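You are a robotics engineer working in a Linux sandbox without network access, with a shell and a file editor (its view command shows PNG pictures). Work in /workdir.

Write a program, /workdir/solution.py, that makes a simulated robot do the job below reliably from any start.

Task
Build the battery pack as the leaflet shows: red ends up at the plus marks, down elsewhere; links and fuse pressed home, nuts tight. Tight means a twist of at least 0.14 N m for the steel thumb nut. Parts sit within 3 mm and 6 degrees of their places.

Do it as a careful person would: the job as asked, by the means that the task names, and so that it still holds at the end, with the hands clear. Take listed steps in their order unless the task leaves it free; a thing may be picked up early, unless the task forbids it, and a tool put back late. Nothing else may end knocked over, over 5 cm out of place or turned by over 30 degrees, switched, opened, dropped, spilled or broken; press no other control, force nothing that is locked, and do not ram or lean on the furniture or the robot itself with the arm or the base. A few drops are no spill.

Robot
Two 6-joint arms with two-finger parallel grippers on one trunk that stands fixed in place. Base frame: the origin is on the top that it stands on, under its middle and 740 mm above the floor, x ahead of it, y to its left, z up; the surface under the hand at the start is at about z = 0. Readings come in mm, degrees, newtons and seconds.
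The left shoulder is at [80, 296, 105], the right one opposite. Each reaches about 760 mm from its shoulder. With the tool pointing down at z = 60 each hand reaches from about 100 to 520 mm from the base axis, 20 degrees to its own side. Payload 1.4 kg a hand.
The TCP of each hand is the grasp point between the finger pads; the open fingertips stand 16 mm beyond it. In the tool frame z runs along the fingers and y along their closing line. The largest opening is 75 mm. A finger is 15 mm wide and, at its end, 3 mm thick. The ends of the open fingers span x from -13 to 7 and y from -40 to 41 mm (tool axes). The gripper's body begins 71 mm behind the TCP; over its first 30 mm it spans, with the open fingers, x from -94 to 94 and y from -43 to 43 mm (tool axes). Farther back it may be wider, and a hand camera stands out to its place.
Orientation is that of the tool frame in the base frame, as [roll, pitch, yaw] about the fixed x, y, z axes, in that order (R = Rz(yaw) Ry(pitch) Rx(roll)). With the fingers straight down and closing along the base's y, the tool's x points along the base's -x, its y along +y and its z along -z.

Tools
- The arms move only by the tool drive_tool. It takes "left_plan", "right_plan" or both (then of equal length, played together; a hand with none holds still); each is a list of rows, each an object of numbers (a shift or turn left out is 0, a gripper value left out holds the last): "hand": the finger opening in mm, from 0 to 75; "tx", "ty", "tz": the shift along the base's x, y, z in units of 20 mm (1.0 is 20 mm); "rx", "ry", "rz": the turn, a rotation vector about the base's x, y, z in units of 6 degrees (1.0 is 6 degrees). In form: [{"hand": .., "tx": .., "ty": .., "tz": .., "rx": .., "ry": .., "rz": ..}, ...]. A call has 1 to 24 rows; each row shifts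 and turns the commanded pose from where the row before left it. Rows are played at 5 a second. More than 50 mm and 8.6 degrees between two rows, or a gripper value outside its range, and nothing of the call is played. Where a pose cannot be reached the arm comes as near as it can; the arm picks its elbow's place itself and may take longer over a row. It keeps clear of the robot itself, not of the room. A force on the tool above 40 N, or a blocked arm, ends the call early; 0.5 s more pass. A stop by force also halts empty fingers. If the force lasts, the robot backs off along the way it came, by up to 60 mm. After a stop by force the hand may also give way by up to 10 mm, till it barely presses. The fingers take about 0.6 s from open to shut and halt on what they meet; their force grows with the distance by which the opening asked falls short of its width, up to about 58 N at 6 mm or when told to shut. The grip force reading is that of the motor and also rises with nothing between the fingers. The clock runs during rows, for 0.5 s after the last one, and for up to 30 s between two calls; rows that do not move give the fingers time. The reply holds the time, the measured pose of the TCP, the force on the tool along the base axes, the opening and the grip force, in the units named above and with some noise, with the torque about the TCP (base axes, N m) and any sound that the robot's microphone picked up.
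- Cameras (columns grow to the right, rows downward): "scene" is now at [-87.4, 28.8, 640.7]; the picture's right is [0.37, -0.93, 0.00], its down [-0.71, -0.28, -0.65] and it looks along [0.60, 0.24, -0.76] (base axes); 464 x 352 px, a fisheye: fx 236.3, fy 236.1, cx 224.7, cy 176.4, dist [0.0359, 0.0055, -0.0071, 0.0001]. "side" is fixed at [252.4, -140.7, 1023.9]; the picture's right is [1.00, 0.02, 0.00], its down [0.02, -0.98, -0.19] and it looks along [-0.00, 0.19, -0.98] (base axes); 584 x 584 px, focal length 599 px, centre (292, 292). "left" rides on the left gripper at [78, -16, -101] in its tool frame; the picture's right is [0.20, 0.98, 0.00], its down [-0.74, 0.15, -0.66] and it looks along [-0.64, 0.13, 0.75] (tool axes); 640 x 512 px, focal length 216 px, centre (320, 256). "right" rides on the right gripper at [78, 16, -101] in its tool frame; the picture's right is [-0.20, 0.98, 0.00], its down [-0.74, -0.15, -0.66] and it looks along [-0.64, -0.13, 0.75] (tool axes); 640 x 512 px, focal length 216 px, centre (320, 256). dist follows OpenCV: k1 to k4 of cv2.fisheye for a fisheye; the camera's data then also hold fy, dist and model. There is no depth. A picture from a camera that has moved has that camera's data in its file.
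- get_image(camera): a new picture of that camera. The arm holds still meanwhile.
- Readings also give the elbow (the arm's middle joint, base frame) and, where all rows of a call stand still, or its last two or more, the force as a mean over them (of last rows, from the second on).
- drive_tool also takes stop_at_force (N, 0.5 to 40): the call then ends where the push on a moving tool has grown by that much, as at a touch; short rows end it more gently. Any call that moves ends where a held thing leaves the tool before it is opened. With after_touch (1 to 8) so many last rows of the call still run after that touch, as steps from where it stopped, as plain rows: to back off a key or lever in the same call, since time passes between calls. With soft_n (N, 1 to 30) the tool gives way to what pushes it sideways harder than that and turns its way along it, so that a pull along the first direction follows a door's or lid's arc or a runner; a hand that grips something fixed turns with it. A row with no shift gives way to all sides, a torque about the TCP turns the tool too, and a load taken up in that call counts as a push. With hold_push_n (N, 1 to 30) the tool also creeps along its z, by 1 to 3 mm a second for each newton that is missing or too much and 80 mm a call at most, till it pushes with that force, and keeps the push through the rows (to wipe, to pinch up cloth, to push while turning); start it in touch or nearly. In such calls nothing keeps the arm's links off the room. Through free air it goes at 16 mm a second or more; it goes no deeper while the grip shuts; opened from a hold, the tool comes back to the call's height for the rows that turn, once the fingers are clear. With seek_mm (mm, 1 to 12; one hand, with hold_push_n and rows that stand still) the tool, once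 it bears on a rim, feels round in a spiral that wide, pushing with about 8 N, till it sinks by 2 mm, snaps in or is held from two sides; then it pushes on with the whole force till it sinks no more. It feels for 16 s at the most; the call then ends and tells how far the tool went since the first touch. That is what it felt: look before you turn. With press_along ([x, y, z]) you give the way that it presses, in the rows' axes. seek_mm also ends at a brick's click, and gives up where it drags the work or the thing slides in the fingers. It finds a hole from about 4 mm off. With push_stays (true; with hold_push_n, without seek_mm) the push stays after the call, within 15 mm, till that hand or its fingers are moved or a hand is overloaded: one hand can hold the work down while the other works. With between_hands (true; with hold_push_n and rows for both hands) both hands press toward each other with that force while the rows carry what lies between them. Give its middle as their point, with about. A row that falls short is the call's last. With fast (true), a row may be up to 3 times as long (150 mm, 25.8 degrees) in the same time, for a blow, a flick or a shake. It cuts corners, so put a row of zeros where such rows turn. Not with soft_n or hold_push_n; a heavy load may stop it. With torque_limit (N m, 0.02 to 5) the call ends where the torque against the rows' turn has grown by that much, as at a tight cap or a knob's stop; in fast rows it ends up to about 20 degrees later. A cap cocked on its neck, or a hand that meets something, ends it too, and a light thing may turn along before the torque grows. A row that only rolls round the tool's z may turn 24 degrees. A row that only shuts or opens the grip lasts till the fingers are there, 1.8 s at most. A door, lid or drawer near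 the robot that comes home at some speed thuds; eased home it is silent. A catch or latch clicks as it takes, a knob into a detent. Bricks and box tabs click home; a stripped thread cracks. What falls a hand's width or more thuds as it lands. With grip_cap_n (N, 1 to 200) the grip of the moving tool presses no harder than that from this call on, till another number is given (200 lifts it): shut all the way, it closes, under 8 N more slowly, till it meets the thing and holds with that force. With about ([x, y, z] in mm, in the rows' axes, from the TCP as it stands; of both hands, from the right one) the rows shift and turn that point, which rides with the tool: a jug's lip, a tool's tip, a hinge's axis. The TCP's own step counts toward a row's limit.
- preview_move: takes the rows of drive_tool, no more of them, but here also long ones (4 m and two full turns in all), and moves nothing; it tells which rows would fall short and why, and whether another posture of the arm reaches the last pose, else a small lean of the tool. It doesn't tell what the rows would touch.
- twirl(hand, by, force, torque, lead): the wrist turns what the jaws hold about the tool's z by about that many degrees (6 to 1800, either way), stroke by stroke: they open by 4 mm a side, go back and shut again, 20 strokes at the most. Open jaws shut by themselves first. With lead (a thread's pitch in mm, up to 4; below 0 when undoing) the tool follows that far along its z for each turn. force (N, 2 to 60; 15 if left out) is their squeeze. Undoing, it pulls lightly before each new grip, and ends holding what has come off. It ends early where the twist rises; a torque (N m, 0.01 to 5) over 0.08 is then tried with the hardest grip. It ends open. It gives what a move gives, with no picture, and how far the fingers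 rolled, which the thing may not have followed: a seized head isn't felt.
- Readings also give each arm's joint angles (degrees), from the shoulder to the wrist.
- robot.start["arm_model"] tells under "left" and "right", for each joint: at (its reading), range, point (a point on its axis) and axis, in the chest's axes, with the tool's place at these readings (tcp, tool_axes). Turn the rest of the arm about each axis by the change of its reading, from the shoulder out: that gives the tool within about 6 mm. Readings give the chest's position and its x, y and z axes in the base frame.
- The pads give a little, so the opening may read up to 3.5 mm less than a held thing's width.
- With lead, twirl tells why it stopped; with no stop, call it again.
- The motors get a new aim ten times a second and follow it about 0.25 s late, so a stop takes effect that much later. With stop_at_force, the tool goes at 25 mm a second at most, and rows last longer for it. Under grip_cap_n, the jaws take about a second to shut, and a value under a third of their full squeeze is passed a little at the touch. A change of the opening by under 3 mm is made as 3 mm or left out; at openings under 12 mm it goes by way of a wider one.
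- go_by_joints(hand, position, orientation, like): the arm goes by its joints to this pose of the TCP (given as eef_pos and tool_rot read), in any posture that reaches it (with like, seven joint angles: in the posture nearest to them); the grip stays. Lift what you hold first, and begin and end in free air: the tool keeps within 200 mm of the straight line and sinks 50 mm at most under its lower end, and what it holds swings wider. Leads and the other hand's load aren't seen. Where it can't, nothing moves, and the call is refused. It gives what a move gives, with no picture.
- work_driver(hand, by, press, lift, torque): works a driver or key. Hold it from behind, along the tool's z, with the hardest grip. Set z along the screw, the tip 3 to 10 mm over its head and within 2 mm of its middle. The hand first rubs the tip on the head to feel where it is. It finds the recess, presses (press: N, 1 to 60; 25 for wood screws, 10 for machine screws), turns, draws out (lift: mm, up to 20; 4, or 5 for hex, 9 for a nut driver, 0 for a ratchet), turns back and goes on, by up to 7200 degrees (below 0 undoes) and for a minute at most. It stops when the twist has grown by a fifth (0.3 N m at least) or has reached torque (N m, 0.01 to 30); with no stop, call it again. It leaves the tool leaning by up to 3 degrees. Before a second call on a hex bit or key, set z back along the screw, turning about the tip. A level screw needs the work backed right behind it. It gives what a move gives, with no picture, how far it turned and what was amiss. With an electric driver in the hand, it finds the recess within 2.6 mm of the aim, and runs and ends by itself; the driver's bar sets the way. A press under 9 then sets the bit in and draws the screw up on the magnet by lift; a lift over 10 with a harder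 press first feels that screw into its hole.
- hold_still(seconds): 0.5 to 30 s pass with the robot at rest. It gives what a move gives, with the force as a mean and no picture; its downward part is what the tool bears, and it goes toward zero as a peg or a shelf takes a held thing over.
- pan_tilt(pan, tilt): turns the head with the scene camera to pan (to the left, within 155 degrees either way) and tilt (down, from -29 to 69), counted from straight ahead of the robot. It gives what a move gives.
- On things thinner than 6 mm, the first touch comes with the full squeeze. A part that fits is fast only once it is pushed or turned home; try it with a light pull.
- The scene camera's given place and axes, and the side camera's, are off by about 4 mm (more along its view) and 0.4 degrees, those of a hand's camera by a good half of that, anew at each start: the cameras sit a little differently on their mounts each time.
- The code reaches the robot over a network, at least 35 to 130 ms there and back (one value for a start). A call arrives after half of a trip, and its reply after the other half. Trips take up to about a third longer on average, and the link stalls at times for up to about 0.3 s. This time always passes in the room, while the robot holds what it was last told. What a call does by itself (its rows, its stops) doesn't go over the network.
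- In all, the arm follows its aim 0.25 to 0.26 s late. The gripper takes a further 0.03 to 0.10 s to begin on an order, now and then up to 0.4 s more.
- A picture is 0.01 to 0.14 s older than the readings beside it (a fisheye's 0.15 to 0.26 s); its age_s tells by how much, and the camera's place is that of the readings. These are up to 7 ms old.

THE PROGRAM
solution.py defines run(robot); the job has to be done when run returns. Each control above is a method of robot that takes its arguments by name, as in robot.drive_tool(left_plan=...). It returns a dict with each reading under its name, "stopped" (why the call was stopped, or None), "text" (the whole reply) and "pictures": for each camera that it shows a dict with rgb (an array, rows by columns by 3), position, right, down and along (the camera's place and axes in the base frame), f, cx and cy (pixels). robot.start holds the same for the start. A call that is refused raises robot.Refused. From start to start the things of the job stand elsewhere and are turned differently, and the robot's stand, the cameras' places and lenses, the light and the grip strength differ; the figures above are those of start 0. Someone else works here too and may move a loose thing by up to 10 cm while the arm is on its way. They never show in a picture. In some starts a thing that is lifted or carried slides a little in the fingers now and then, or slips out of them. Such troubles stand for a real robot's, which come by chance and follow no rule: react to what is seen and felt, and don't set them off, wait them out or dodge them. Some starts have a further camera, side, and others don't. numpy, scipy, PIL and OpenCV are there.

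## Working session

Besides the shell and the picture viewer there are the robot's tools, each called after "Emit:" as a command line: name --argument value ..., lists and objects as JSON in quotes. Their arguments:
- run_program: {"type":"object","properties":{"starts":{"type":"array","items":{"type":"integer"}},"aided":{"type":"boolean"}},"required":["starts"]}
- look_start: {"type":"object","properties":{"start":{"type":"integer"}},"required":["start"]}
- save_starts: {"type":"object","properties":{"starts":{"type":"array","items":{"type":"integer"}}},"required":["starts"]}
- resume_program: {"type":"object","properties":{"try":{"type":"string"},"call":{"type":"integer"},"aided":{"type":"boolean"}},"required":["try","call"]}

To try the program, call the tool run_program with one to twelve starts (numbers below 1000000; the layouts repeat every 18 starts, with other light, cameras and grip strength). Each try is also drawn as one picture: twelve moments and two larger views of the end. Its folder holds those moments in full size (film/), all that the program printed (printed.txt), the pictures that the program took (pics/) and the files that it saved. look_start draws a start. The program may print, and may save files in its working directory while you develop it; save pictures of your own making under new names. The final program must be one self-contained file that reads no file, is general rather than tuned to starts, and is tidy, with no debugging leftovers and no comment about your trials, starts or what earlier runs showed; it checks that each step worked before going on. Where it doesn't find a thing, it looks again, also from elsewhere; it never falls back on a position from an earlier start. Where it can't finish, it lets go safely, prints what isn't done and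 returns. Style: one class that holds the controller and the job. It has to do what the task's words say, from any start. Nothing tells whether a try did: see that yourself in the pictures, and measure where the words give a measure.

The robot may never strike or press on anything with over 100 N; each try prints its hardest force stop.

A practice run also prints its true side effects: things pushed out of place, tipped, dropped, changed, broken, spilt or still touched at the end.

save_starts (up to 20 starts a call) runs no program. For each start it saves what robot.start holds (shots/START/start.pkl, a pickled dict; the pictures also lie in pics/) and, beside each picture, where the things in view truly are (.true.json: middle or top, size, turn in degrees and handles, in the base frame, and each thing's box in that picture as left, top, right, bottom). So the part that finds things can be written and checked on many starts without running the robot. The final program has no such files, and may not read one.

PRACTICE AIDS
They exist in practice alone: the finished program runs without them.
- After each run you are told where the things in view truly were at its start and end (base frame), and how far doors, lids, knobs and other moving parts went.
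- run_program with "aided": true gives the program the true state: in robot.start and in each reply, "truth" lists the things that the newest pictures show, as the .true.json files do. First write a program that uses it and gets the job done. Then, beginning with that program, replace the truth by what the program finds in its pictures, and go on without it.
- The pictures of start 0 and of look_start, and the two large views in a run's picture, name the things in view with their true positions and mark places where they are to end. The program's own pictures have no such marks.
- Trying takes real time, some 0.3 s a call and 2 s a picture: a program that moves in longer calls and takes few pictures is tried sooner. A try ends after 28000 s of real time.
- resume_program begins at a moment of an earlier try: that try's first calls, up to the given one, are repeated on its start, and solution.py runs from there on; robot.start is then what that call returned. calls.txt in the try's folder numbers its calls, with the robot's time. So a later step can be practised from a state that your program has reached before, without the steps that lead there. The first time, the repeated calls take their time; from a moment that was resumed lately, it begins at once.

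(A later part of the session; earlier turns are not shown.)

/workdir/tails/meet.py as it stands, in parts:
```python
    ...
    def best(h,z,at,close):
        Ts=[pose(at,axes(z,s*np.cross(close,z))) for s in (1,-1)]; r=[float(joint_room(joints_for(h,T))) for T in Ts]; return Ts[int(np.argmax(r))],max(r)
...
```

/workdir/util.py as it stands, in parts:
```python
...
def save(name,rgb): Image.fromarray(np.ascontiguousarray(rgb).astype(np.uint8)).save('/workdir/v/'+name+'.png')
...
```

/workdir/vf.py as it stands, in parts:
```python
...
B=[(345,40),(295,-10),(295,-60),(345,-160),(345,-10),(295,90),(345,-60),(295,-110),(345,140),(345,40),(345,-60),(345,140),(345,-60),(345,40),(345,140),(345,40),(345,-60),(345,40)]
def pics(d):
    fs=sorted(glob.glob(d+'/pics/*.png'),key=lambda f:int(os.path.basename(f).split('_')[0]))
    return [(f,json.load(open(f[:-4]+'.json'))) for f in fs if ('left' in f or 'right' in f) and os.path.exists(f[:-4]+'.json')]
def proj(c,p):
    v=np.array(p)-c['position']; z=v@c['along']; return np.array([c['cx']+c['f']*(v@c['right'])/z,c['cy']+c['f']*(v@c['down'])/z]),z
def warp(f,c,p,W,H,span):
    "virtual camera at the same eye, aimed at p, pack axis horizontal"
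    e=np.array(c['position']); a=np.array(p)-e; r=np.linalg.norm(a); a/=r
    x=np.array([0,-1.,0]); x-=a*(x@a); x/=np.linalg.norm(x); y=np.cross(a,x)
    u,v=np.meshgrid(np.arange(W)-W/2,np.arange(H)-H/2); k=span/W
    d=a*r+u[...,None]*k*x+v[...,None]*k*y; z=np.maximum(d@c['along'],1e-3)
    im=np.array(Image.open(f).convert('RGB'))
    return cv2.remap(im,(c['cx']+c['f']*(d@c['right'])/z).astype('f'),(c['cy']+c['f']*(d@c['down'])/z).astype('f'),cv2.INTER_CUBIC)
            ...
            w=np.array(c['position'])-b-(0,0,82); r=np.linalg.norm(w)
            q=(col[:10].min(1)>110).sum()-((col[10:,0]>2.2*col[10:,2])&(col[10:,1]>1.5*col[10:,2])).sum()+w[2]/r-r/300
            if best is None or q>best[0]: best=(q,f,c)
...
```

Emit:
run_program --starts '[174,175,176,177,178,179,192,193,194,195,196,197]'

```text
start 174: the program ran to its end; ended at 1956 s after 1347 calls; force stops 0; side effects: none; picture: runs/042_start174/film.png
truly, at the start (base frame, mm): light blue lithium cell middle [246.0, 202.0, 43.0], turned -46.0 degrees; light blue lithium cell middle [242.0, 44.0, 43.0], turned 83.0 degrees; light blue lithium cell middle [468.0, 178.0, 33.0], turned 167.0 degrees; light blue lithium cell middle [201.0, 71.0, 33.0], turned 135.0 degrees; light blue lithium cell middle [358.0, 167.0, 43.0], turned -90.0 degrees; light blue lithium cell middle [358.0, 123.0, 43.0], turned -90.0 degrees; light blue lithium cell middle [404.0, 167.0, 43.0], turned -90.0 degrees; light blue lithium cell middle [400.0, -173.0, 43.0], turned -178.0 degrees; white cell holder middle [253.0, -60.0, 22.0], turned -90.0 degrees; black spacer middle [461.0, 117.0, 7.0], turned -138.0 degrees; black spacer middle [447.0, -187.0, 17.0], turned 97.0 degrees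; protection board middle [439.0, 10.0, 24.0], turned -79.0 degrees; orange link middle [138.0, -170.0, 7.0], turned 114.0 degrees; orange link middle [309.0, -207.0, 17.0], turned 24.0 degrees; orange link middle [317.0, -346.0, 7.0], turned 83.0 degrees; orange link middle [303.0, -393.0, 7.0], turned -77.0 degrees
truly, at the end (base frame, mm): light blue lithium cell middle [327.0, -45.0, 50.0], turned 137.0 degrees; light blue lithium cell middle [362.0, -101.0, 50.0], turned 69.0 degrees; light blue lithium cell middle [363.0, -73.0, 50.0], turned -79.0 degrees; light blue lithium cell middle [363.0, -45.0, 50.0], turned 121.0 degrees; light blue lithium cell middle [327.0, -17.0, 50.0], turned -91.0 degrees; light blue lithium cell middle [326.0, -101.0, 50.0], turned -149.0 degrees; light blue lithium cell middle [363.0, -17.0, 50.0], turned 118.0 degrees; light blue lithium cell middle [327.0, -73.0, 50.0], turned -150.0 degrees; white cell holder middle [345.0, -59.0, 78.0], turned -90.0 degrees; black spacer middle [345.0, 13.0, 89.0], turned 178.0 degrees; black spacer middle [345.0, -131.0, 89.0], turned 124.0 degrees; protection board middle [345.0, -59.0, 103.0], turned -90.0 degrees; orange link middle [345.0, -73.0, 84.0], turned -90.0 degrees; orange link middle [345.0, -101.0, 84.0], turned 90.0 degrees; orange link middle [345.0, -17.0, 84.0], turned -90.0 degrees; orange link middle [345.0, -45.0, 84.0], turned -90.0 degrees
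Trying anew: the right hand missed the fuse.
The battery pack is built.

start 175: the program ran to its end; ended at 1900 s after 1389 calls; force stops 0; side effects: none; picture: runs/042_start175/film.png
truly, at the start (base frame, mm): light blue lithium cell middle [172.0, 192.0, 9.0], turned 90.0 degrees; light blue lithium cell middle [262.0, 156.0, 43.0], turned 3.0 degrees; light blue lithium cell middle [382.0, 321.0, 33.0], turned 94.0 degrees; light blue lithium cell middle [318.0, 184.0, 43.0], turned 127.0 degrees; light blue lithium cell middle [404.0, 193.0, 43.0], turned 81.0 degrees; light blue lithium cell middle [495.0, 248.0, 9.0], turned -90.0 degrees; light blue lithium cell middle [404.0, 267.0, 43.0], turned -90.0 degrees; light blue lithium cell middle [413.0, 151.0, 43.0], turned 95.0 degrees; white cell holder middle [253.0, 40.0, 22.0], turned -90.0 degrees; black spacer middle [329.0, -146.0, 17.0], turned -24.0 degrees; black spacer middle [392.0, -171.0, 17.0], turned -5.0 degrees; protection board middle [425.0, 40.0, 25.0], turned -90.0 degrees; orange link middle [208.0, -77.0, 14.0], turned 180.0 degrees; orange link middle [279.0, -112.0, 17.0], turned -96.0 degrees; orange link middle [107.0, -96.0, 7.0], turned -124.0 degrees; orange link middle [223.0, -278.0, 7.0], turned 116.0 degrees
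truly, at the end (base frame, mm): light blue lithium cell middle [363.0, 83.0, 50.0], turned 35.0 degrees; light blue lithium cell middle [326.0, 83.0, 50.0], turned 5.0 degrees; light blue lithium cell middle [326.0, 55.0, 50.0], turned -106.0 degrees; light blue lithium cell middle [327.0, -1.0, 50.0], turned 123.0 degrees; light blue lithium cell middle [326.0, 27.0, 50.0], turned 54.0 degrees; light blue lithium cell middle [362.0, 27.0, 50.0], turned 59.0 degrees; light blue lithium cell middle [363.0, 55.0, 50.0], turned -145.0 degrees; light blue lithium cell middle [362.0, -1.0, 50.0], turned 95.0 degrees; white cell holder middle [344.0, 41.0, 78.0], turned -90.0 degrees; black spacer middle [345.0, 113.0, 89.0], turned -72.0 degrees; black spacer middle [345.0, -31.0, 89.0], turned 25.0 degrees; protection board middle [345.0, 41.0, 103.0], turned -90.0 degrees; orange link middle [344.0, 55.0, 84.0], turned -90.0 degrees; orange link middle [345.0, 27.0, 84.0], turned -89.0 degrees; orange link middle [344.0, -1.0, 84.0], turned 90.0 degrees; orange link middle [344.0, 83.0, 84.0], turned -90.0 degrees
Trying anew: the cell is not in the left hand.
Trying anew: the link is not seen as it was thought to lie.
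Trying anew: the way to the spacer is blocked.
The battery pack is built.

start 176: the program ran to its end; ended at 1834 s after 1421 calls; force stops 0; side effects: none; picture: runs/042_start176/film.png
truly, at the start (base frame, mm): light blue lithium cell middle [220.0, 320.0, 43.0], turned 168.0 degrees; light blue lithium cell middle [349.0, 455.0, 9.0], turned -180.0 degrees; light blue lithium cell middle [443.0, 383.0, 43.0], turned -177.0 degrees; light blue lithium cell middle [370.0, 266.0, 43.0], turned 68.0 degrees; light blue lithium cell middle [478.0, 94.0, 33.0], turned 79.0 degrees; light blue lithium cell middle [470.0, 230.0, 33.0], turned 28.0 degrees; light blue lithium cell middle [487.0, 278.0, 15.0], turned 97.0 degrees; white cell holder middle [253.0, 140.0, 22.0], turned -90.0 degrees; black spacer middle [340.0, -23.0, 17.0], turned 127.0 degrees; black spacer middle [333.0, 284.0, 17.0], turned 0.0 degrees; protection board middle [425.0, 140.0, 25.0], turned -90.0 degrees; orange link middle [158.0, 40.0, 7.0], turned -144.0 degrees; orange link middle [393.0, -116.0, 17.0], turned 84.0 degrees; orange link middle [206.0, -62.0, 14.0], turned -180.0 degrees; orange link middle [92.0, -95.0, 7.0], turned 179.0 degrees; steel thumb nut middle [420.0, 3.0, 17.0], turned 167.0 degrees
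truly, at the end (base frame, mm): light blue lithium cell middle [363.0, 155.0, 50.0], turned 93.0 degrees; light blue lithium cell middle [328.0, 155.0, 50.0], turned -28.0 degrees; light blue lithium cell middle [362.0, 98.0, 50.0], turned -13.0 degrees; light blue lithium cell middle [327.0, 99.0, 50.0], turned -50.0 degrees; light blue lithium cell middle [327.0, 127.0, 50.0], turned 38.0 degrees; light blue lithium cell middle [364.0, 183.0, 50.0], turned -155.0 degrees; light blue lithium cell middle [328.0, 183.0, 50.0], turned -1.0 degrees; light blue lithium cell middle [363.0, 127.0, 50.0], turned 146.0 degrees; white cell holder middle [345.0, 141.0, 78.0], turned -91.0 degrees; black spacer middle [344.0, 69.0, 89.0], turned 94.0 degrees; black spacer middle [346.0, 213.0, 89.0], turned -16.0 degrees; protection board middle [346.0, 140.0, 103.0], turned -91.0 degrees; orange link middle [345.0, 127.0, 84.0], turned -91.0 degrees; orange link middle [346.0, 183.0, 84.0], turned -91.0 degrees; orange link middle [344.0, 99.0, 84.0], turned -91.0 degrees; orange link middle [345.0, 155.0, 84.0], turned -91.0 degrees
The battery pack is built.

start 177: the program ran to its end; ended at 2039 s after 1453 calls; force stops 0; side effects: none; picture: runs/042_start177/film.png
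truly, at the start (base frame, mm): light blue lithium cell middle [170.0, 212.0, 9.0], turned -90.0 degrees; light blue lithium cell middle [296.0, 297.0, 43.0], turned -80.0 degrees; light blue lithium cell middle [443.0, 283.0, 43.0], turned -126.0 degrees; light blue lithium cell middle [366.0, 324.0, 33.0], turned 139.0 degrees; light blue lithium cell middle [358.0, 267.0, 43.0], turned -90.0 degrees; light blue lithium cell middle [473.0, 2.0, 33.0], turned -73.0 degrees; light blue lithium cell middle [444.0, 237.0, 43.0], turned 81.0 degrees; light blue lithium cell middle [441.0, 193.0, 43.0], turned -140.0 degrees; white cell holder middle [253.0, 40.0, 22.0], turned -90.0 degrees; black spacer middle [431.0, -122.0, 17.0], turned 49.0 degrees; black spacer middle [403.0, 174.0, 17.0], turned -131.0 degrees; protection board middle [425.0, 40.0, 25.0], turned -90.0 degrees; orange link middle [164.0, -170.0, 7.0], turned -120.0 degrees; orange link middle [329.0, -271.0, 7.0], turned -5.0 degrees; orange link middle [280.0, -140.0, 17.0], turned -173.0 degrees; orange link middle [211.0, -249.0, 12.0], turned -116.0 degrees
truly, at the end (base frame, mm): light blue lithium cell middle [363.0, 81.0, 50.0], turned -12.0 degrees; light blue lithium cell middle [327.0, 82.0, 50.0], turned -155.0 degrees; light blue lithium cell middle [362.0, 25.0, 50.0], turned -101.0 degrees; light blue lithium cell middle [326.0, -2.0, 50.0], turned 29.0 degrees; light blue lithium cell middle [326.0, 26.0, 50.0], turned -121.0 degrees; light blue lithium cell middle [327.0, 54.0, 50.0], turned 29.0 degrees; light blue lithium cell middle [363.0, 53.0, 50.0], turned 52.0 degrees; light blue lithium cell middle [362.0, -3.0, 50.0], turned -156.0 degrees; white cell holder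 middle [344.0, 40.0, 78.0], turned -91.0 degrees; black spacer middle [343.0, -32.0, 89.0], turned 65.0 degrees; black spacer middle [345.0, 112.0, 89.0], turned -146.0 degrees; protection board middle [345.0, 39.0, 103.0], turned -91.0 degrees; orange link middle [343.0, -2.0, 84.0], turned 90.0 degrees; orange link middle [345.0, 82.0, 84.0], turned -91.0 degrees; orange link middle [344.0, 54.0, 84.0], turned -91.0 degrees; orange link middle [344.0, 26.0, 84.0], turned -91.0 degrees
Trying anew: the way to the link is blocked.
Trying anew: the nut is not seen as it was thought to lie.
The battery pack is built.

start 178: the program ran to its end; ended at 2282 s after 1561 calls; force stops 0; side effects: none; picture: runs/042_start178/film.png
truly, at the start (base frame, mm): light blue lithium cell middle [262.0, 198.0, 43.0], turned 98.0 degrees; light blue lithium cell middle [425.0, 197.0, 43.0], turned -177.0 degrees; light blue lithium cell middle [243.0, 72.0, 43.0], turned 176.0 degrees; light blue lithium cell middle [202.0, 210.0, 33.0], turned 52.0 degrees; light blue lithium cell middle [326.0, 79.0, 43.0], turned 131.0 degrees; light blue lithium cell middle [361.0, -201.0, 43.0], turned -13.0 degrees; light blue lithium cell middle [446.0, 162.0, 43.0], turned -23.0 degrees; light blue lithium cell middle [442.0, 125.0, 43.0], turned 73.0 degrees; white cell holder middle [253.0, -60.0, 22.0], turned -90.0 degrees; black spacer middle [398.0, -196.0, 17.0], turned -135.0 degrees; black spacer middle [436.0, -290.0, 17.0], turned 103.0 degrees; protection board middle [425.0, -60.0, 25.0], turned -90.0 degrees; orange link middle [232.0, -244.0, 17.0], turned -7.0 degrees; orange link middle [343.0, -400.0, 7.0], turned -149.0 degrees; orange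 link middle [288.0, -230.0, 17.0], turned -28.0 degrees; orange link middle [149.0, -271.0, 7.0], turned 15.0 degrees
truly, at the end (base frame, mm): light blue lithium cell middle [326.0, -101.0, 50.0], turned 22.0 degrees; light blue lithium cell middle [362.0, -73.0, 50.0], turned -153.0 degrees; light blue lithium cell middle [362.0, -101.0, 50.0], turned 146.0 degrees; light blue lithium cell middle [327.0, -45.0, 50.0], turned -157.0 degrees; light blue lithium cell middle [363.0, -45.0, 50.0], turned 117.0 degrees; light blue lithium cell middle [326.0, -73.0, 50.0], turned 16.0 degrees; light blue lithium cell middle [362.0, -17.0, 50.0], turned 83.0 degrees; light blue lithium cell middle [326.0, -17.0, 50.0], turned 57.0 degrees; white cell holder middle [344.0, -59.0, 78.0], turned -90.0 degrees; black spacer middle [345.0, -131.0, 89.0], turned -120.0 degrees; black spacer middle [345.0, 13.0, 89.0], turned 146.0 degrees; protection board middle [344.0, -59.0, 103.0], turned -90.0 degrees; orange link middle [345.0, -17.0, 84.0], turned -90.0 degrees; orange link middle [344.0, -101.0, 84.0], turned 91.0 degrees; orange link middle [344.0, -74.0, 84.0], turned 88.0 degrees; orange link middle [344.0, -45.0, 84.0], turned 90.0 degrees
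Trying anew: the link is not seen as it was thought to lie.
Trying anew: a nut had to be looked for again.
Trying anew: the nut is not seen as it was thought to lie.
Trying anew: the nut is not seen as it was thought to lie.
The battery pack is built.

start 179: the program ran to its end; ended at 1945 s after 1567 calls; force stops 0; side effects: none; picture: runs/042_start179/film.png
truly, at the start (base frame, mm): light blue lithium cell middle [233.0, 285.0, 43.0], turned -26.0 degrees; light blue lithium cell middle [239.0, 191.0, 43.0], turned 106.0 degrees; light blue lithium cell middle [384.0, 329.0, 33.0], turned 5.0 degrees; light blue lithium cell middle [456.0, 324.0, 33.0], turned -168.0 degrees; light blue lithium cell middle [404.0, 267.0, 43.0], turned -71.0 degrees; light blue lithium cell middle [354.0, 182.0, 43.0], turned 79.0 degrees; light blue lithium cell middle [395.0, 166.0, 43.0], turned -4.0 degrees; light blue lithium cell middle [477.0, 67.0, 33.0], turned 114.0 degrees; white cell holder middle [253.0, 40.0, 22.0], turned -90.0 degrees; black spacer middle [444.0, 104.0, 17.0], turned 180.0 degrees; black spacer middle [411.0, 115.0, 17.0], turned -133.0 degrees; protection board middle [437.0, -73.0, 22.0], turned 100.0 degrees; orange link middle [399.0, -244.0, 9.0], turned -89.0 degrees; orange link middle [141.0, -61.0, 7.0], turned 37.0 degrees; orange link middle [202.0, -159.0, 7.0], turned 178.0 degrees; orange link middle [137.0, -205.0, 7.0], turned -175.0 degrees
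truly, at the end (base frame, mm): light blue lithium cell middle [326.0, 55.0, 50.0], turned 100.0 degrees; light blue lithium cell middle [362.0, -1.0, 50.0], turned 80.0 degrees; light blue lithium cell middle [326.0, -1.0, 50.0], turned 83.0 degrees; light blue lithium cell middle [362.0, 55.0, 50.0], turned -126.0 degrees; light blue lithium cell middle [327.0, 83.0, 50.0], turned 29.0 degrees; light blue lithium cell middle [326.0, 27.0, 50.0], turned -10.0 degrees; light blue lithium cell middle [362.0, 83.0, 50.0], turned -142.0 degrees; white cell holder middle [344.0, 41.0, 78.0], turned -90.0 degrees; black spacer middle [344.0, -31.0, 89.0], turned -119.0 degrees; black spacer middle [344.0, 113.0, 89.0], turned -136.0 degrees; protection board middle [345.0, 41.0, 103.0], turned -90.0 degrees; orange link middle [345.0, 55.0, 84.0], turned 90.0 degrees; orange link middle [345.0, 83.0, 84.0], turned -90.0 degrees; orange link middle [345.0, -1.0, 84.0], turned -90.0 degrees; orange link middle [345.0, 27.0, 84.0], turned -90.0 degrees; steel thumb nut middle [344.0, 113.0, 105.0], turned -55.0 degrees
Trying anew: the cell was left as it hung.
Trying anew: the cell is not in the left hand.
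The battery pack is built.

start 192: the program ran to its end; ended at 1985 s after 1379 calls; force stops 0; side effects: none; picture: runs/042_start192/film.png
truly, at the start (base frame, mm): light blue lithium cell middle [246.0, 202.0, 43.0], turned -46.0 degrees; light blue lithium cell middle [242.0, 44.0, 43.0], turned 83.0 degrees; light blue lithium cell middle [468.0, 178.0, 33.0], turned 167.0 degrees; light blue lithium cell middle [201.0, 71.0, 33.0], turned 135.0 degrees; light blue lithium cell middle [358.0, 167.0, 43.0], turned -90.0 degrees; light blue lithium cell middle [358.0, 123.0, 43.0], turned -90.0 degrees; light blue lithium cell middle [404.0, 167.0, 43.0], turned -90.0 degrees; light blue lithium cell middle [400.0, -173.0, 43.0], turned -178.0 degrees; white cell holder middle [253.0, -60.0, 22.0], turned -90.0 degrees; black spacer middle [461.0, 117.0, 7.0], turned -138.0 degrees; black spacer middle [447.0, -187.0, 17.0], turned 97.0 degrees; protection board middle [439.0, 10.0, 24.0], turned -79.0 degrees; orange link middle [138.0, -170.0, 7.0], turned 114.0 degrees; orange link middle [309.0, -207.0, 17.0], turned 24.0 degrees; orange link middle [317.0, -346.0, 7.0], turned 83.0 degrees; orange link middle [303.0, -393.0, 7.0], turned -77.0 degrees
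truly, at the end (base frame, mm): light blue lithium cell middle [328.0, -101.0, 50.0], turned 56.0 degrees; light blue lithium cell middle [364.0, -45.0, 50.0], turned 69.0 degrees; light blue lithium cell middle [364.0, -73.0, 50.0], turned -2.0 degrees; light blue lithium cell middle [364.0, -101.0, 50.0], turned 121.0 degrees; light blue lithium cell middle [327.0, -17.0, 50.0], turned -89.0 degrees; light blue lithium cell middle [327.0, -45.0, 50.0], turned -44.0 degrees; light blue lithium cell middle [363.0, -17.0, 50.0], turned -134.0 degrees; light blue lithium cell middle [327.0, -73.0, 50.0], turned -146.0 degrees; white cell holder middle [346.0, -59.0, 78.0], turned -90.0 degrees; black spacer middle [346.0, 13.0, 89.0], turned 179.0 degrees; black spacer middle [346.0, -131.0, 89.0], turned 125.0 degrees; protection board middle [346.0, -59.0, 103.0], turned -90.0 degrees; orange link middle [346.0, -73.0, 84.0], turned -90.0 degrees; orange link middle [346.0, -101.0, 84.0], turned 90.0 degrees; orange link middle [346.0, -17.0, 84.0], turned -90.0 degrees; orange link middle [346.0, -45.0, 84.0], turned -90.0 degrees
Trying anew: the right hand does not reach there.
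Trying anew: the nut is not seen as it was thought to lie.
Trying anew: the right hand missed the fuse.
The battery pack is built.

start 193: the program ran to its end; ended at 1960 s after 1409 calls; force stops 0; side effects: none; picture: runs/042_start193/film.png
truly, at the start (base frame, mm): light blue lithium cell middle [172.0, 192.0, 9.0], turned 90.0 degrees; light blue lithium cell middle [262.0, 156.0, 43.0], turned 3.0 degrees; light blue lithium cell middle [382.0, 321.0, 33.0], turned 94.0 degrees; light blue lithium cell middle [318.0, 184.0, 43.0], turned 127.0 degrees; light blue lithium cell middle [404.0, 193.0, 43.0], turned 81.0 degrees; light blue lithium cell middle [495.0, 248.0, 9.0], turned -90.0 degrees; light blue lithium cell middle [404.0, 267.0, 43.0], turned -90.0 degrees; light blue lithium cell middle [413.0, 151.0, 43.0], turned 95.0 degrees; white cell holder middle [253.0, 40.0, 22.0], turned -90.0 degrees; black spacer middle [329.0, -146.0, 17.0], turned -24.0 degrees; black spacer middle [392.0, -171.0, 17.0], turned -5.0 degrees; protection board middle [425.0, 40.0, 25.0], turned -90.0 degrees; orange link middle [208.0, -77.0, 14.0], turned 180.0 degrees; orange link middle [279.0, -112.0, 17.0], turned -96.0 degrees; orange link middle [107.0, -96.0, 7.0], turned -124.0 degrees; orange link middle [223.0, -278.0, 7.0], turned 116.0 degrees
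truly, at the end (base frame, mm): light blue lithium cell middle [363.0, 26.0, 50.0], turned -57.0 degrees; light blue lithium cell middle [327.0, 27.0, 50.0], turned -12.0 degrees; light blue lithium cell middle [363.0, 82.0, 50.0], turned 40.0 degrees; light blue lithium cell middle [327.0, 82.0, 50.0], turned 82.0 degrees; light blue lithium cell middle [363.0, 54.0, 50.0], turned 52.0 degrees; light blue lithium cell middle [327.0, 54.0, 50.0], turned -16.0 degrees; light blue lithium cell middle [327.0, -1.0, 50.0], turned -150.0 degrees; light blue lithium cell middle [363.0, -2.0, 50.0], turned 80.0 degrees; white cell holder middle [345.0, 41.0, 78.0], turned -90.0 degrees; black spacer middle [345.0, 112.0, 89.0], turned -71.0 degrees; black spacer middle [345.0, -32.0, 89.0], turned 26.0 degrees; protection board middle [345.0, 40.0, 103.0], turned -90.0 degrees; orange link middle [346.0, 55.0, 84.0], turned -90.0 degrees; orange link middle [345.0, 27.0, 84.0], turned 90.0 degrees; orange link middle [345.0, -1.0, 84.0], turned 90.0 degrees; orange link middle [345.0, 83.0, 84.0], turned -90.0 degrees
Trying anew: the cell is not seen as it was thought to lie.
Trying anew: the way to the cell is blocked.
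Trying anew: the way to the cell is blocked.
Trying anew: the way to the spacer is blocked.
The battery pack is built.

start 194: the program ran to its end; ended at 2166 s after 1704 calls; force stops 0; side effects: none; picture: runs/042_start194/film.png
truly, at the start (base frame, mm): light blue lithium cell middle [220.0, 320.0, 43.0], turned 168.0 degrees; light blue lithium cell middle [349.0, 455.0, 9.0], turned -180.0 degrees; light blue lithium cell middle [443.0, 383.0, 43.0], turned -177.0 degrees; light blue lithium cell middle [219.0, 454.0, 9.0], turned 180.0 degrees; light blue lithium cell middle [370.0, 266.0, 43.0], turned 68.0 degrees; light blue lithium cell middle [478.0, 94.0, 33.0], turned 79.0 degrees; light blue lithium cell middle [470.0, 230.0, 33.0], turned 28.0 degrees; light blue lithium cell middle [487.0, 278.0, 15.0], turned 97.0 degrees; white cell holder middle [253.0, 140.0, 22.0], turned -90.0 degrees; black spacer middle [340.0, -23.0, 17.0], turned 127.0 degrees; black spacer middle [333.0, 284.0, 17.0], turned 0.0 degrees; protection board middle [425.0, 140.0, 25.0], turned -90.0 degrees; orange link middle [158.0, 40.0, 7.0], turned -144.0 degrees; orange link middle [393.0, -116.0, 17.0], turned 84.0 degrees; orange link middle [206.0, -62.0, 14.0], turned -180.0 degrees; orange link middle [92.0, -95.0, 7.0], turned 179.0 degrees
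truly, at the end (base frame, mm): light blue lithium cell middle [363.0, 155.0, 50.0], turned 92.0 degrees; light blue lithium cell middle [326.0, 99.0, 50.0], turned -86.0 degrees; light blue lithium cell middle [362.0, 99.0, 50.0], turned -12.0 degrees; light blue lithium cell middle [362.0, 127.0, 50.0], turned 117.0 degrees; light blue lithium cell middle [326.0, 127.0, 50.0], turned 38.0 degrees; light blue lithium cell middle [363.0, 182.0, 50.0], turned -80.0 degrees; light blue lithium cell middle [327.0, 183.0, 50.0], turned -2.0 degrees; light blue lithium cell middle [327.0, 155.0, 50.0], turned 120.0 degrees; white cell holder middle [344.0, 141.0, 78.0], turned -90.0 degrees; black spacer middle [345.0, 68.0, 89.0], turned 97.0 degrees; black spacer middle [345.0, 212.0, 89.0], turned -14.0 degrees; protection board middle [345.0, 140.0, 103.0], turned -90.0 degrees; orange link middle [344.0, 99.0, 84.0], turned -90.0 degrees; orange link middle [344.0, 183.0, 84.0], turned -90.0 degrees; orange link middle [344.0, 127.0, 84.0], turned -90.0 degrees; orange link middle [344.0, 155.0, 84.0], turned -90.0 degrees
Trying anew: the cell is not seen as it was thought to lie.
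Trying anew: the cell is not seen as it was thought to lie.
The battery pack is built.

start 195: the program ran to its end; ended at 1772 s after 1256 calls; force stops 0; side effects: none; picture: runs/042_start195/film.png
truly, at the start (base frame, mm): light blue lithium cell middle [170.0, 212.0, 9.0], turned -90.0 degrees; light blue lithium cell middle [296.0, 297.0, 43.0], turned -80.0 degrees; light blue lithium cell middle [443.0, 283.0, 43.0], turned -126.0 degrees; light blue lithium cell middle [366.0, 324.0, 33.0], turned 139.0 degrees; light blue lithium cell middle [358.0, 267.0, 43.0], turned -90.0 degrees; light blue lithium cell middle [473.0, 2.0, 33.0], turned -73.0 degrees; light blue lithium cell middle [444.0, 237.0, 43.0], turned 81.0 degrees; light blue lithium cell middle [441.0, 193.0, 43.0], turned -140.0 degrees; white cell holder middle [253.0, 40.0, 22.0], turned -90.0 degrees; black spacer middle [431.0, -122.0, 17.0], turned 49.0 degrees; black spacer middle [403.0, 174.0, 17.0], turned -131.0 degrees; protection board middle [425.0, 40.0, 25.0], turned -90.0 degrees; orange link middle [164.0, -170.0, 7.0], turned -120.0 degrees; orange link middle [329.0, -271.0, 7.0], turned -5.0 degrees; orange link middle [280.0, -140.0, 17.0], turned -173.0 degrees; orange link middle [211.0, -249.0, 12.0], turned -116.0 degrees
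truly, at the end (base frame, mm): light blue lithium cell middle [363.0, 25.0, 50.0], turned -132.0 degrees; light blue lithium cell middle [327.0, 26.0, 50.0], turned -125.0 degrees; light blue lithium cell middle [327.0, 54.0, 50.0], turned -174.0 degrees; light blue lithium cell middle [326.0, -2.0, 50.0], turned -50.0 degrees; light blue lithium cell middle [327.0, 82.0, 50.0], turned -106.0 degrees; light blue lithium cell middle [363.0, 81.0, 50.0], turned -33.0 degrees; light blue lithium cell middle [363.0, 53.0, 50.0], turned 51.0 degrees; light blue lithium cell middle [362.0, -2.0, 50.0], turned -170.0 degrees; white cell holder middle [345.0, 40.0, 78.0], turned -91.0 degrees; black spacer middle [344.0, -32.0, 89.0], turned 63.0 degrees; black spacer middle [346.0, 111.0, 89.0], turned -147.0 degrees; protection board middle [345.0, 39.0, 103.0], turned -91.0 degrees; orange link middle [344.0, -2.0, 84.0], turned 90.0 degrees; orange link middle [345.0, 82.0, 84.0], turned -90.0 degrees; orange link middle [345.0, 54.0, 84.0], turned -90.0 degrees; orange link middle [344.0, 26.0, 84.0], turned -91.0 degrees
Trying anew: the holder is not seen as it was thought to lie.
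The battery pack is built.

start 196: the program ran to its end; ended at 2008 s after 1480 calls; force stops 0; side effects: none; picture: runs/042_start196/film.png
truly, at the start (base frame, mm): light blue lithium cell middle [262.0, 198.0, 43.0], turned 98.0 degrees; light blue lithium cell middle [425.0, 197.0, 43.0], turned -177.0 degrees; light blue lithium cell middle [243.0, 72.0, 43.0], turned 176.0 degrees; light blue lithium cell middle [202.0, 210.0, 33.0], turned 52.0 degrees; light blue lithium cell middle [326.0, 79.0, 43.0], turned 131.0 degrees; light blue lithium cell middle [361.0, -201.0, 43.0], turned -13.0 degrees; light blue lithium cell middle [446.0, 162.0, 43.0], turned -23.0 degrees; light blue lithium cell middle [442.0, 125.0, 43.0], turned 73.0 degrees; white cell holder middle [253.0, -60.0, 22.0], turned -90.0 degrees; black spacer middle [398.0, -196.0, 17.0], turned -135.0 degrees; black spacer middle [436.0, -290.0, 17.0], turned 103.0 degrees; protection board middle [425.0, -60.0, 25.0], turned -90.0 degrees; orange link middle [232.0, -244.0, 17.0], turned -7.0 degrees; orange link middle [343.0, -400.0, 7.0], turned -149.0 degrees; orange link middle [288.0, -230.0, 17.0], turned -28.0 degrees; orange link middle [149.0, -271.0, 7.0], turned 15.0 degrees
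truly, at the end (base frame, mm): light blue lithium cell middle [326.0, -101.0, 50.0], turned -9.0 degrees; light blue lithium cell middle [326.0, -45.0, 50.0], turned -4.0 degrees; light blue lithium cell middle [362.0, -101.0, 50.0], turned 147.0 degrees; light blue lithium cell middle [362.0, -17.0, 50.0], turned 65.0 degrees; light blue lithium cell middle [362.0, -45.0, 50.0], turned 117.0 degrees; light blue lithium cell middle [327.0, -73.0, 50.0], turned 16.0 degrees; light blue lithium cell middle [362.0, -73.0, 50.0], turned 54.0 degrees; light blue lithium cell middle [326.0, -17.0, 50.0], turned 57.0 degrees; white cell holder middle [345.0, -58.0, 78.0], turned -90.0 degrees; black spacer middle [345.0, -131.0, 89.0], turned -120.0 degrees; black spacer middle [344.0, 13.0, 89.0], turned 135.0 degrees; protection board middle [344.0, -59.0, 103.0], turned -90.0 degrees; orange link middle [345.0, -16.0, 84.0], turned -90.0 degrees; orange link middle [344.0, -100.0, 84.0], turned 90.0 degrees; orange link middle [345.0, -72.0, 84.0], turned 90.0 degrees; orange link middle [345.0, -44.0, 84.0], turned -90.0 degrees
Trying anew: the spacer is not seen as it was thought to lie.
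The battery pack is built.

start 197: the program ran to its end; ended at 2057 s after 1575 calls; force stops 0; side effects: none; picture: runs/042_start197/film.png
truly, at the start (base frame, mm): light blue lithium cell middle [233.0, 285.0, 43.0], turned -26.0 degrees; light blue lithium cell middle [239.0, 191.0, 43.0], turned 106.0 degrees; light blue lithium cell middle [384.0, 329.0, 33.0], turned 5.0 degrees; light blue lithium cell middle [456.0, 324.0, 33.0], turned -168.0 degrees; light blue lithium cell middle [404.0, 267.0, 43.0], turned -71.0 degrees; light blue lithium cell middle [354.0, 182.0, 43.0], turned 79.0 degrees; light blue lithium cell middle [395.0, 166.0, 43.0], turned -4.0 degrees; light blue lithium cell middle [477.0, 67.0, 33.0], turned 114.0 degrees; white cell holder middle [253.0, 40.0, 22.0], turned -90.0 degrees; black spacer middle [444.0, 104.0, 17.0], turned 180.0 degrees; black spacer middle [411.0, 115.0, 17.0], turned -133.0 degrees; protection board middle [437.0, -73.0, 22.0], turned 100.0 degrees; orange link middle [399.0, -244.0, 9.0], turned -89.0 degrees; orange link middle [141.0, -61.0, 7.0], turned 37.0 degrees; orange link middle [202.0, -159.0, 7.0], turned 178.0 degrees; orange link middle [137.0, -205.0, 7.0], turned -175.0 degrees
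truly, at the end (base frame, mm): light blue lithium cell middle [327.0, -2.0, 50.0], turned -168.0 degrees; light blue lithium cell middle [363.0, -2.0, 50.0], turned 78.0 degrees; light blue lithium cell middle [326.0, 54.0, 50.0], turned 84.0 degrees; light blue lithium cell middle [362.0, 54.0, 50.0], turned -127.0 degrees; light blue lithium cell middle [326.0, 82.0, 50.0], turned 19.0 degrees; light blue lithium cell middle [326.0, 26.0, 50.0], turned -34.0 degrees; light blue lithium cell middle [362.0, 82.0, 50.0], turned -68.0 degrees; white cell holder middle [345.0, 40.0, 78.0], turned -90.0 degrees; black spacer middle [345.0, -32.0, 89.0], turned -121.0 degrees; black spacer middle [345.0, 112.0, 89.0], turned -133.0 degrees; protection board middle [345.0, 40.0, 103.0], turned -90.0 degrees; orange link middle [345.0, 54.0, 84.0], turned 90.0 degrees; orange link middle [345.0, 82.0, 84.0], turned -90.0 degrees; orange link middle [345.0, -2.0, 84.0], turned -90.0 degrees; orange link middle [345.0, 26.0, 84.0], turned -90.0 degrees; steel thumb nut middle [344.0, 112.0, 105.0], turned -38.0 degrees
Trying anew: the link is not seen as it was thought to lie.
Trying anew: the fuse is not seen as it was thought to lie.
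The battery pack is built.
```

```bash
cd /workdir && sed -i 's/+w\[2\]\/r-r\/300/+4*w[2]\/r-r\/300/' vf.py && python vf.py 042 top; python vf.py 042 scene; python vf.py 042 last
```

```text
(no output)
```

View /workdir/v/top.png

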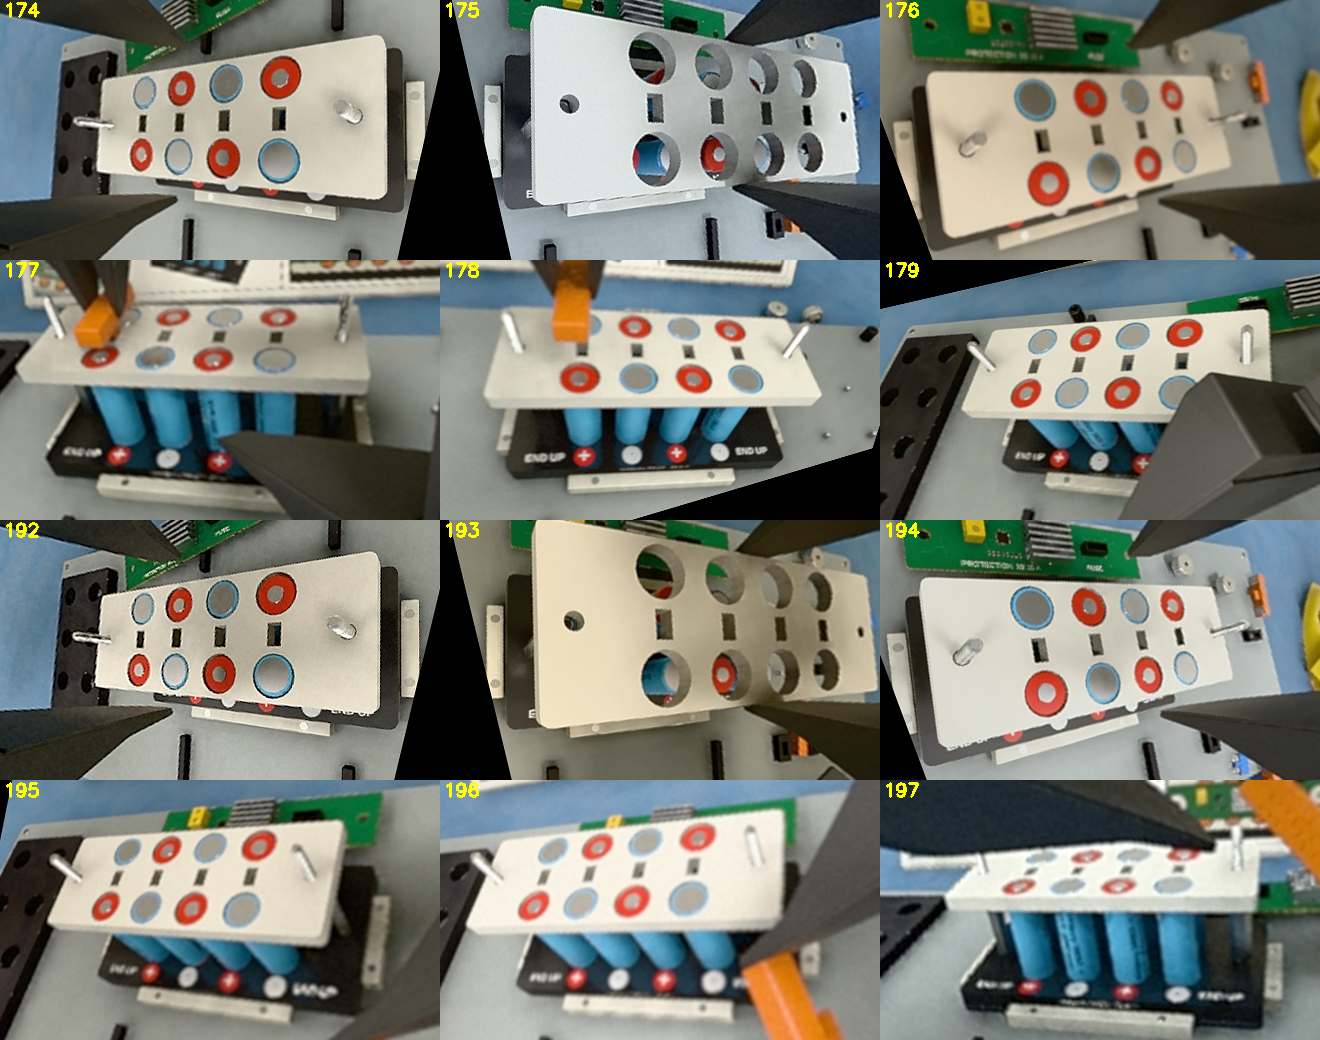

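View /workdir/v/scene.png

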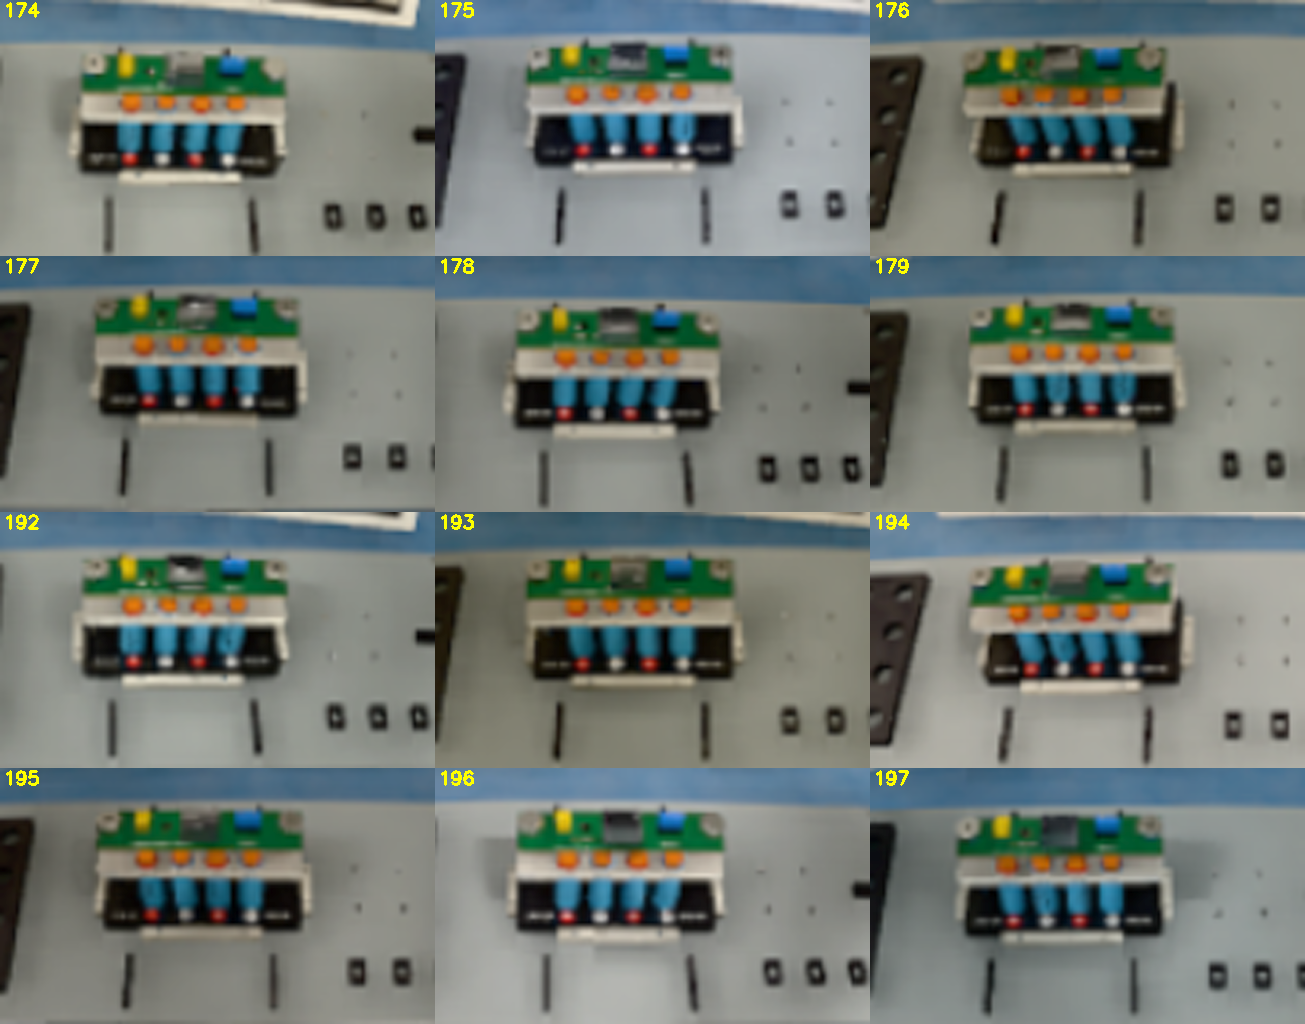

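View /workdir/v/last.png

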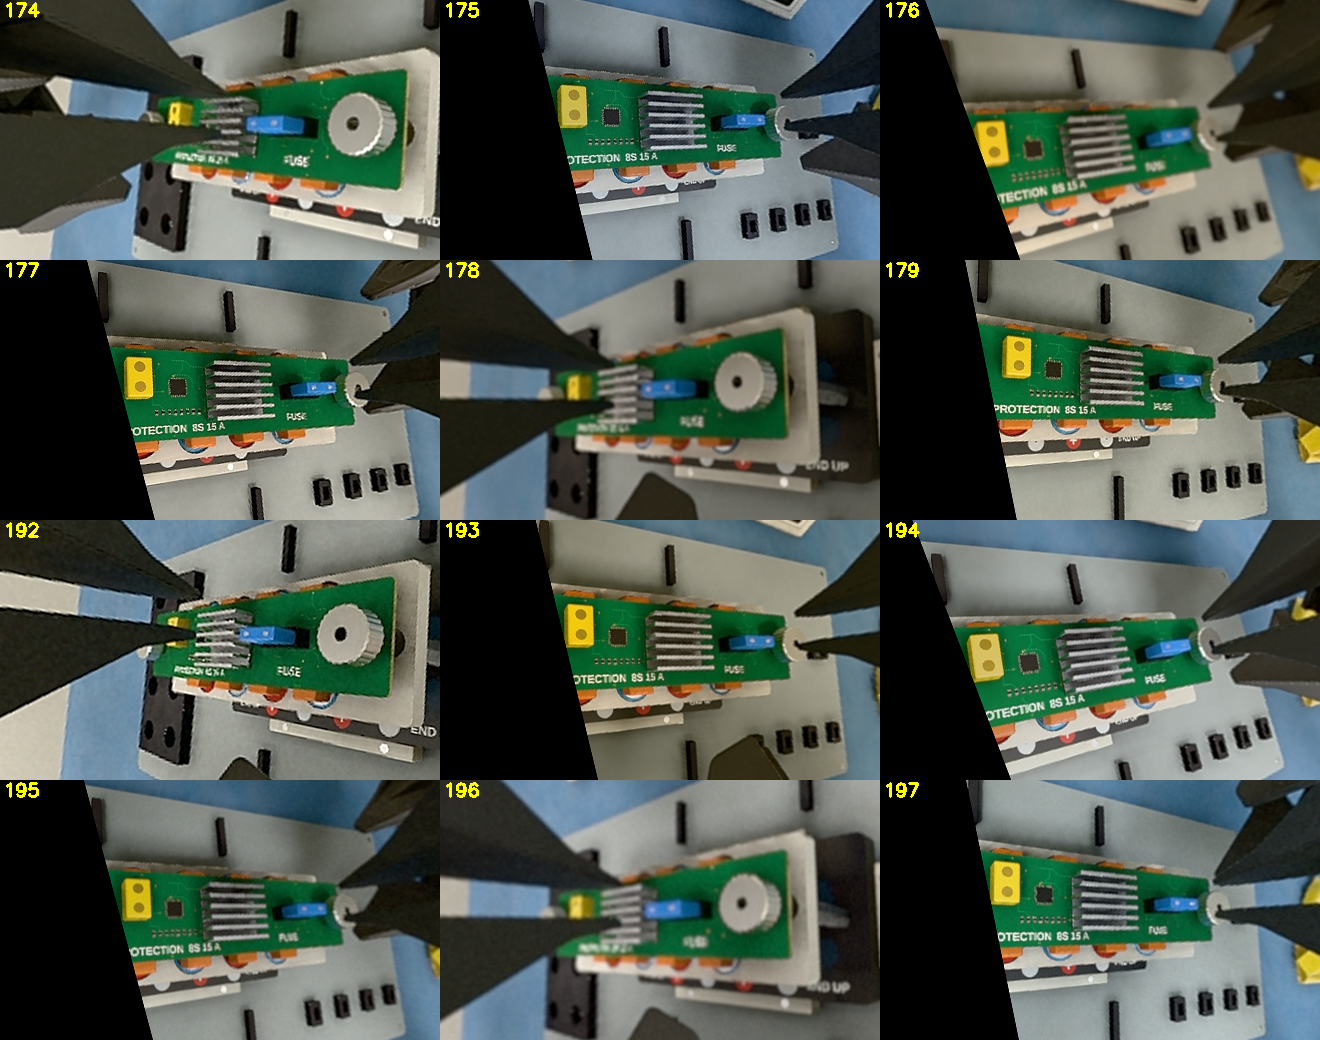

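```bash
cd /workdir && python - <<'E'
import sys,glob,numpy as np,cv2
from PIL import Image
src=open('vf.py').read().split("out=[]")[0]; exec(src)
rows=[]
for n in (175,193):
    d=f'runs/042_start{n}'; b=np.r_[B[n%18],0.]; P=pics(d); best=None
    pts=[b+(x,y,82) for x in (-18,18) for y in (-56,-28,0,28,56)]
    mid=[b+(x,y,88) for x in (-9,9) for y in (-42,-14,14,42)]
    for i in range(int(len(P)*.25),int(len(P)*.65)):
        f,c=P[i]; at=np.array([np.r_[proj(c,p)] for p in pts+mid])
        if (at[:,2]<30).any() or (at[:,:2]<2).any() or (at[:,:2]>(637,509)).any(): continue
        im=np.array(Image.open(f).convert('RGB')).astype(float); col=im[at[:,1].astype(int),at[:,0].astype(int)]
        w=np.array(c['position'])-b-(0,0,82); r=np.linalg.norm(w)
        q=(col[:10].min(1)>110).sum()-((col[10:,0]>2.2*col[10:,2])&(col[10:,1]>1.5*col[10:,2])).sum()+4*w[2]/r-r/300
        if best is None or q>best[0]: best=(q,i)
    rows.append(np.hstack([warp(*P[best[1]+k],b+(0,0,62),440,260,250) for k in (4,6,8)]))
Image.fromarray(np.vstack(rows)).save('v/one.png')
E
grep -h -B3 "tight True" runs/035_start13[0-4]/out.txt | grep -i "torque" | cut -c1-220 | head -12
```

```text
   [1875 drive_tool] stopped in row 13 (right hand): the torque grew by the amount asked; the commanded pose is now the measured one
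   roll (np.float64(127.5), np.float64(90.0)) {'torque_limit': 0.25} by -21 [0.13, -0.11, -0.04] stopped in row 13 (right hand): the torque grew by the amount asked; the commanded pose is now the measured one
   [2075 drive_tool] stopped in row 13 (left hand): the torque grew by the amount asked; the commanded pose is now the measured one
   roll (np.float64(127.5), np.float64(90.0)) {'torque_limit': 0.25} by -21 [0.11, -0.01, 0.04] stopped in row 13 (left hand): the torque grew by the amount asked; the commanded pose is now the measured one
   [1152 drive_tool] stopped in row 8 (right hand): the torque grew by the amount asked; the commanded pose is now the measured one
   roll (np.float64(120.0), np.float64(82.5)) {'torque_limit': 0.25} by -10 [-0.07, 0.05, 0.04] stopped in row 8 (right hand): the torque grew by the amount asked; the commanded pose is now the measured one
   [1317 drive_tool] stopped in row 10 (left hand): the torque grew by the amount asked; the commanded pose is now the measured one
   roll (np.float64(97.5), np.float64(60.0)) {'torque_limit': 0.25} by -14 [0.06, 0.0, -0.02] stopped in row 10 (left hand): the torque grew by the amount asked; the commanded pose is now the measured one
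   [1201 drive_tool] stopped in row 20 (right hand): the torque grew by the amount asked; the commanded pose is now the measured one
   roll (np.float64(112.5), np.float64(75.0)) {'torque_limit': 0.25} by -35 [0.01, -0.03, -0.02] stopped in row 20 (right hand): the torque grew by the amount asked; the commanded pose is now the measured one
   [1370 drive_tool] stopped in row 10 (right hand): the torque grew by the amount asked; the commanded pose is now the measured one
   roll (np.float64(120.0), np.float64(82.5)) {'torque_limit': 0.25} by -15 [0.02, -0.18, 0.02] stopped in row 10 (right hand): the torque grew by the amount asked; the commanded pose is now the measured one
```

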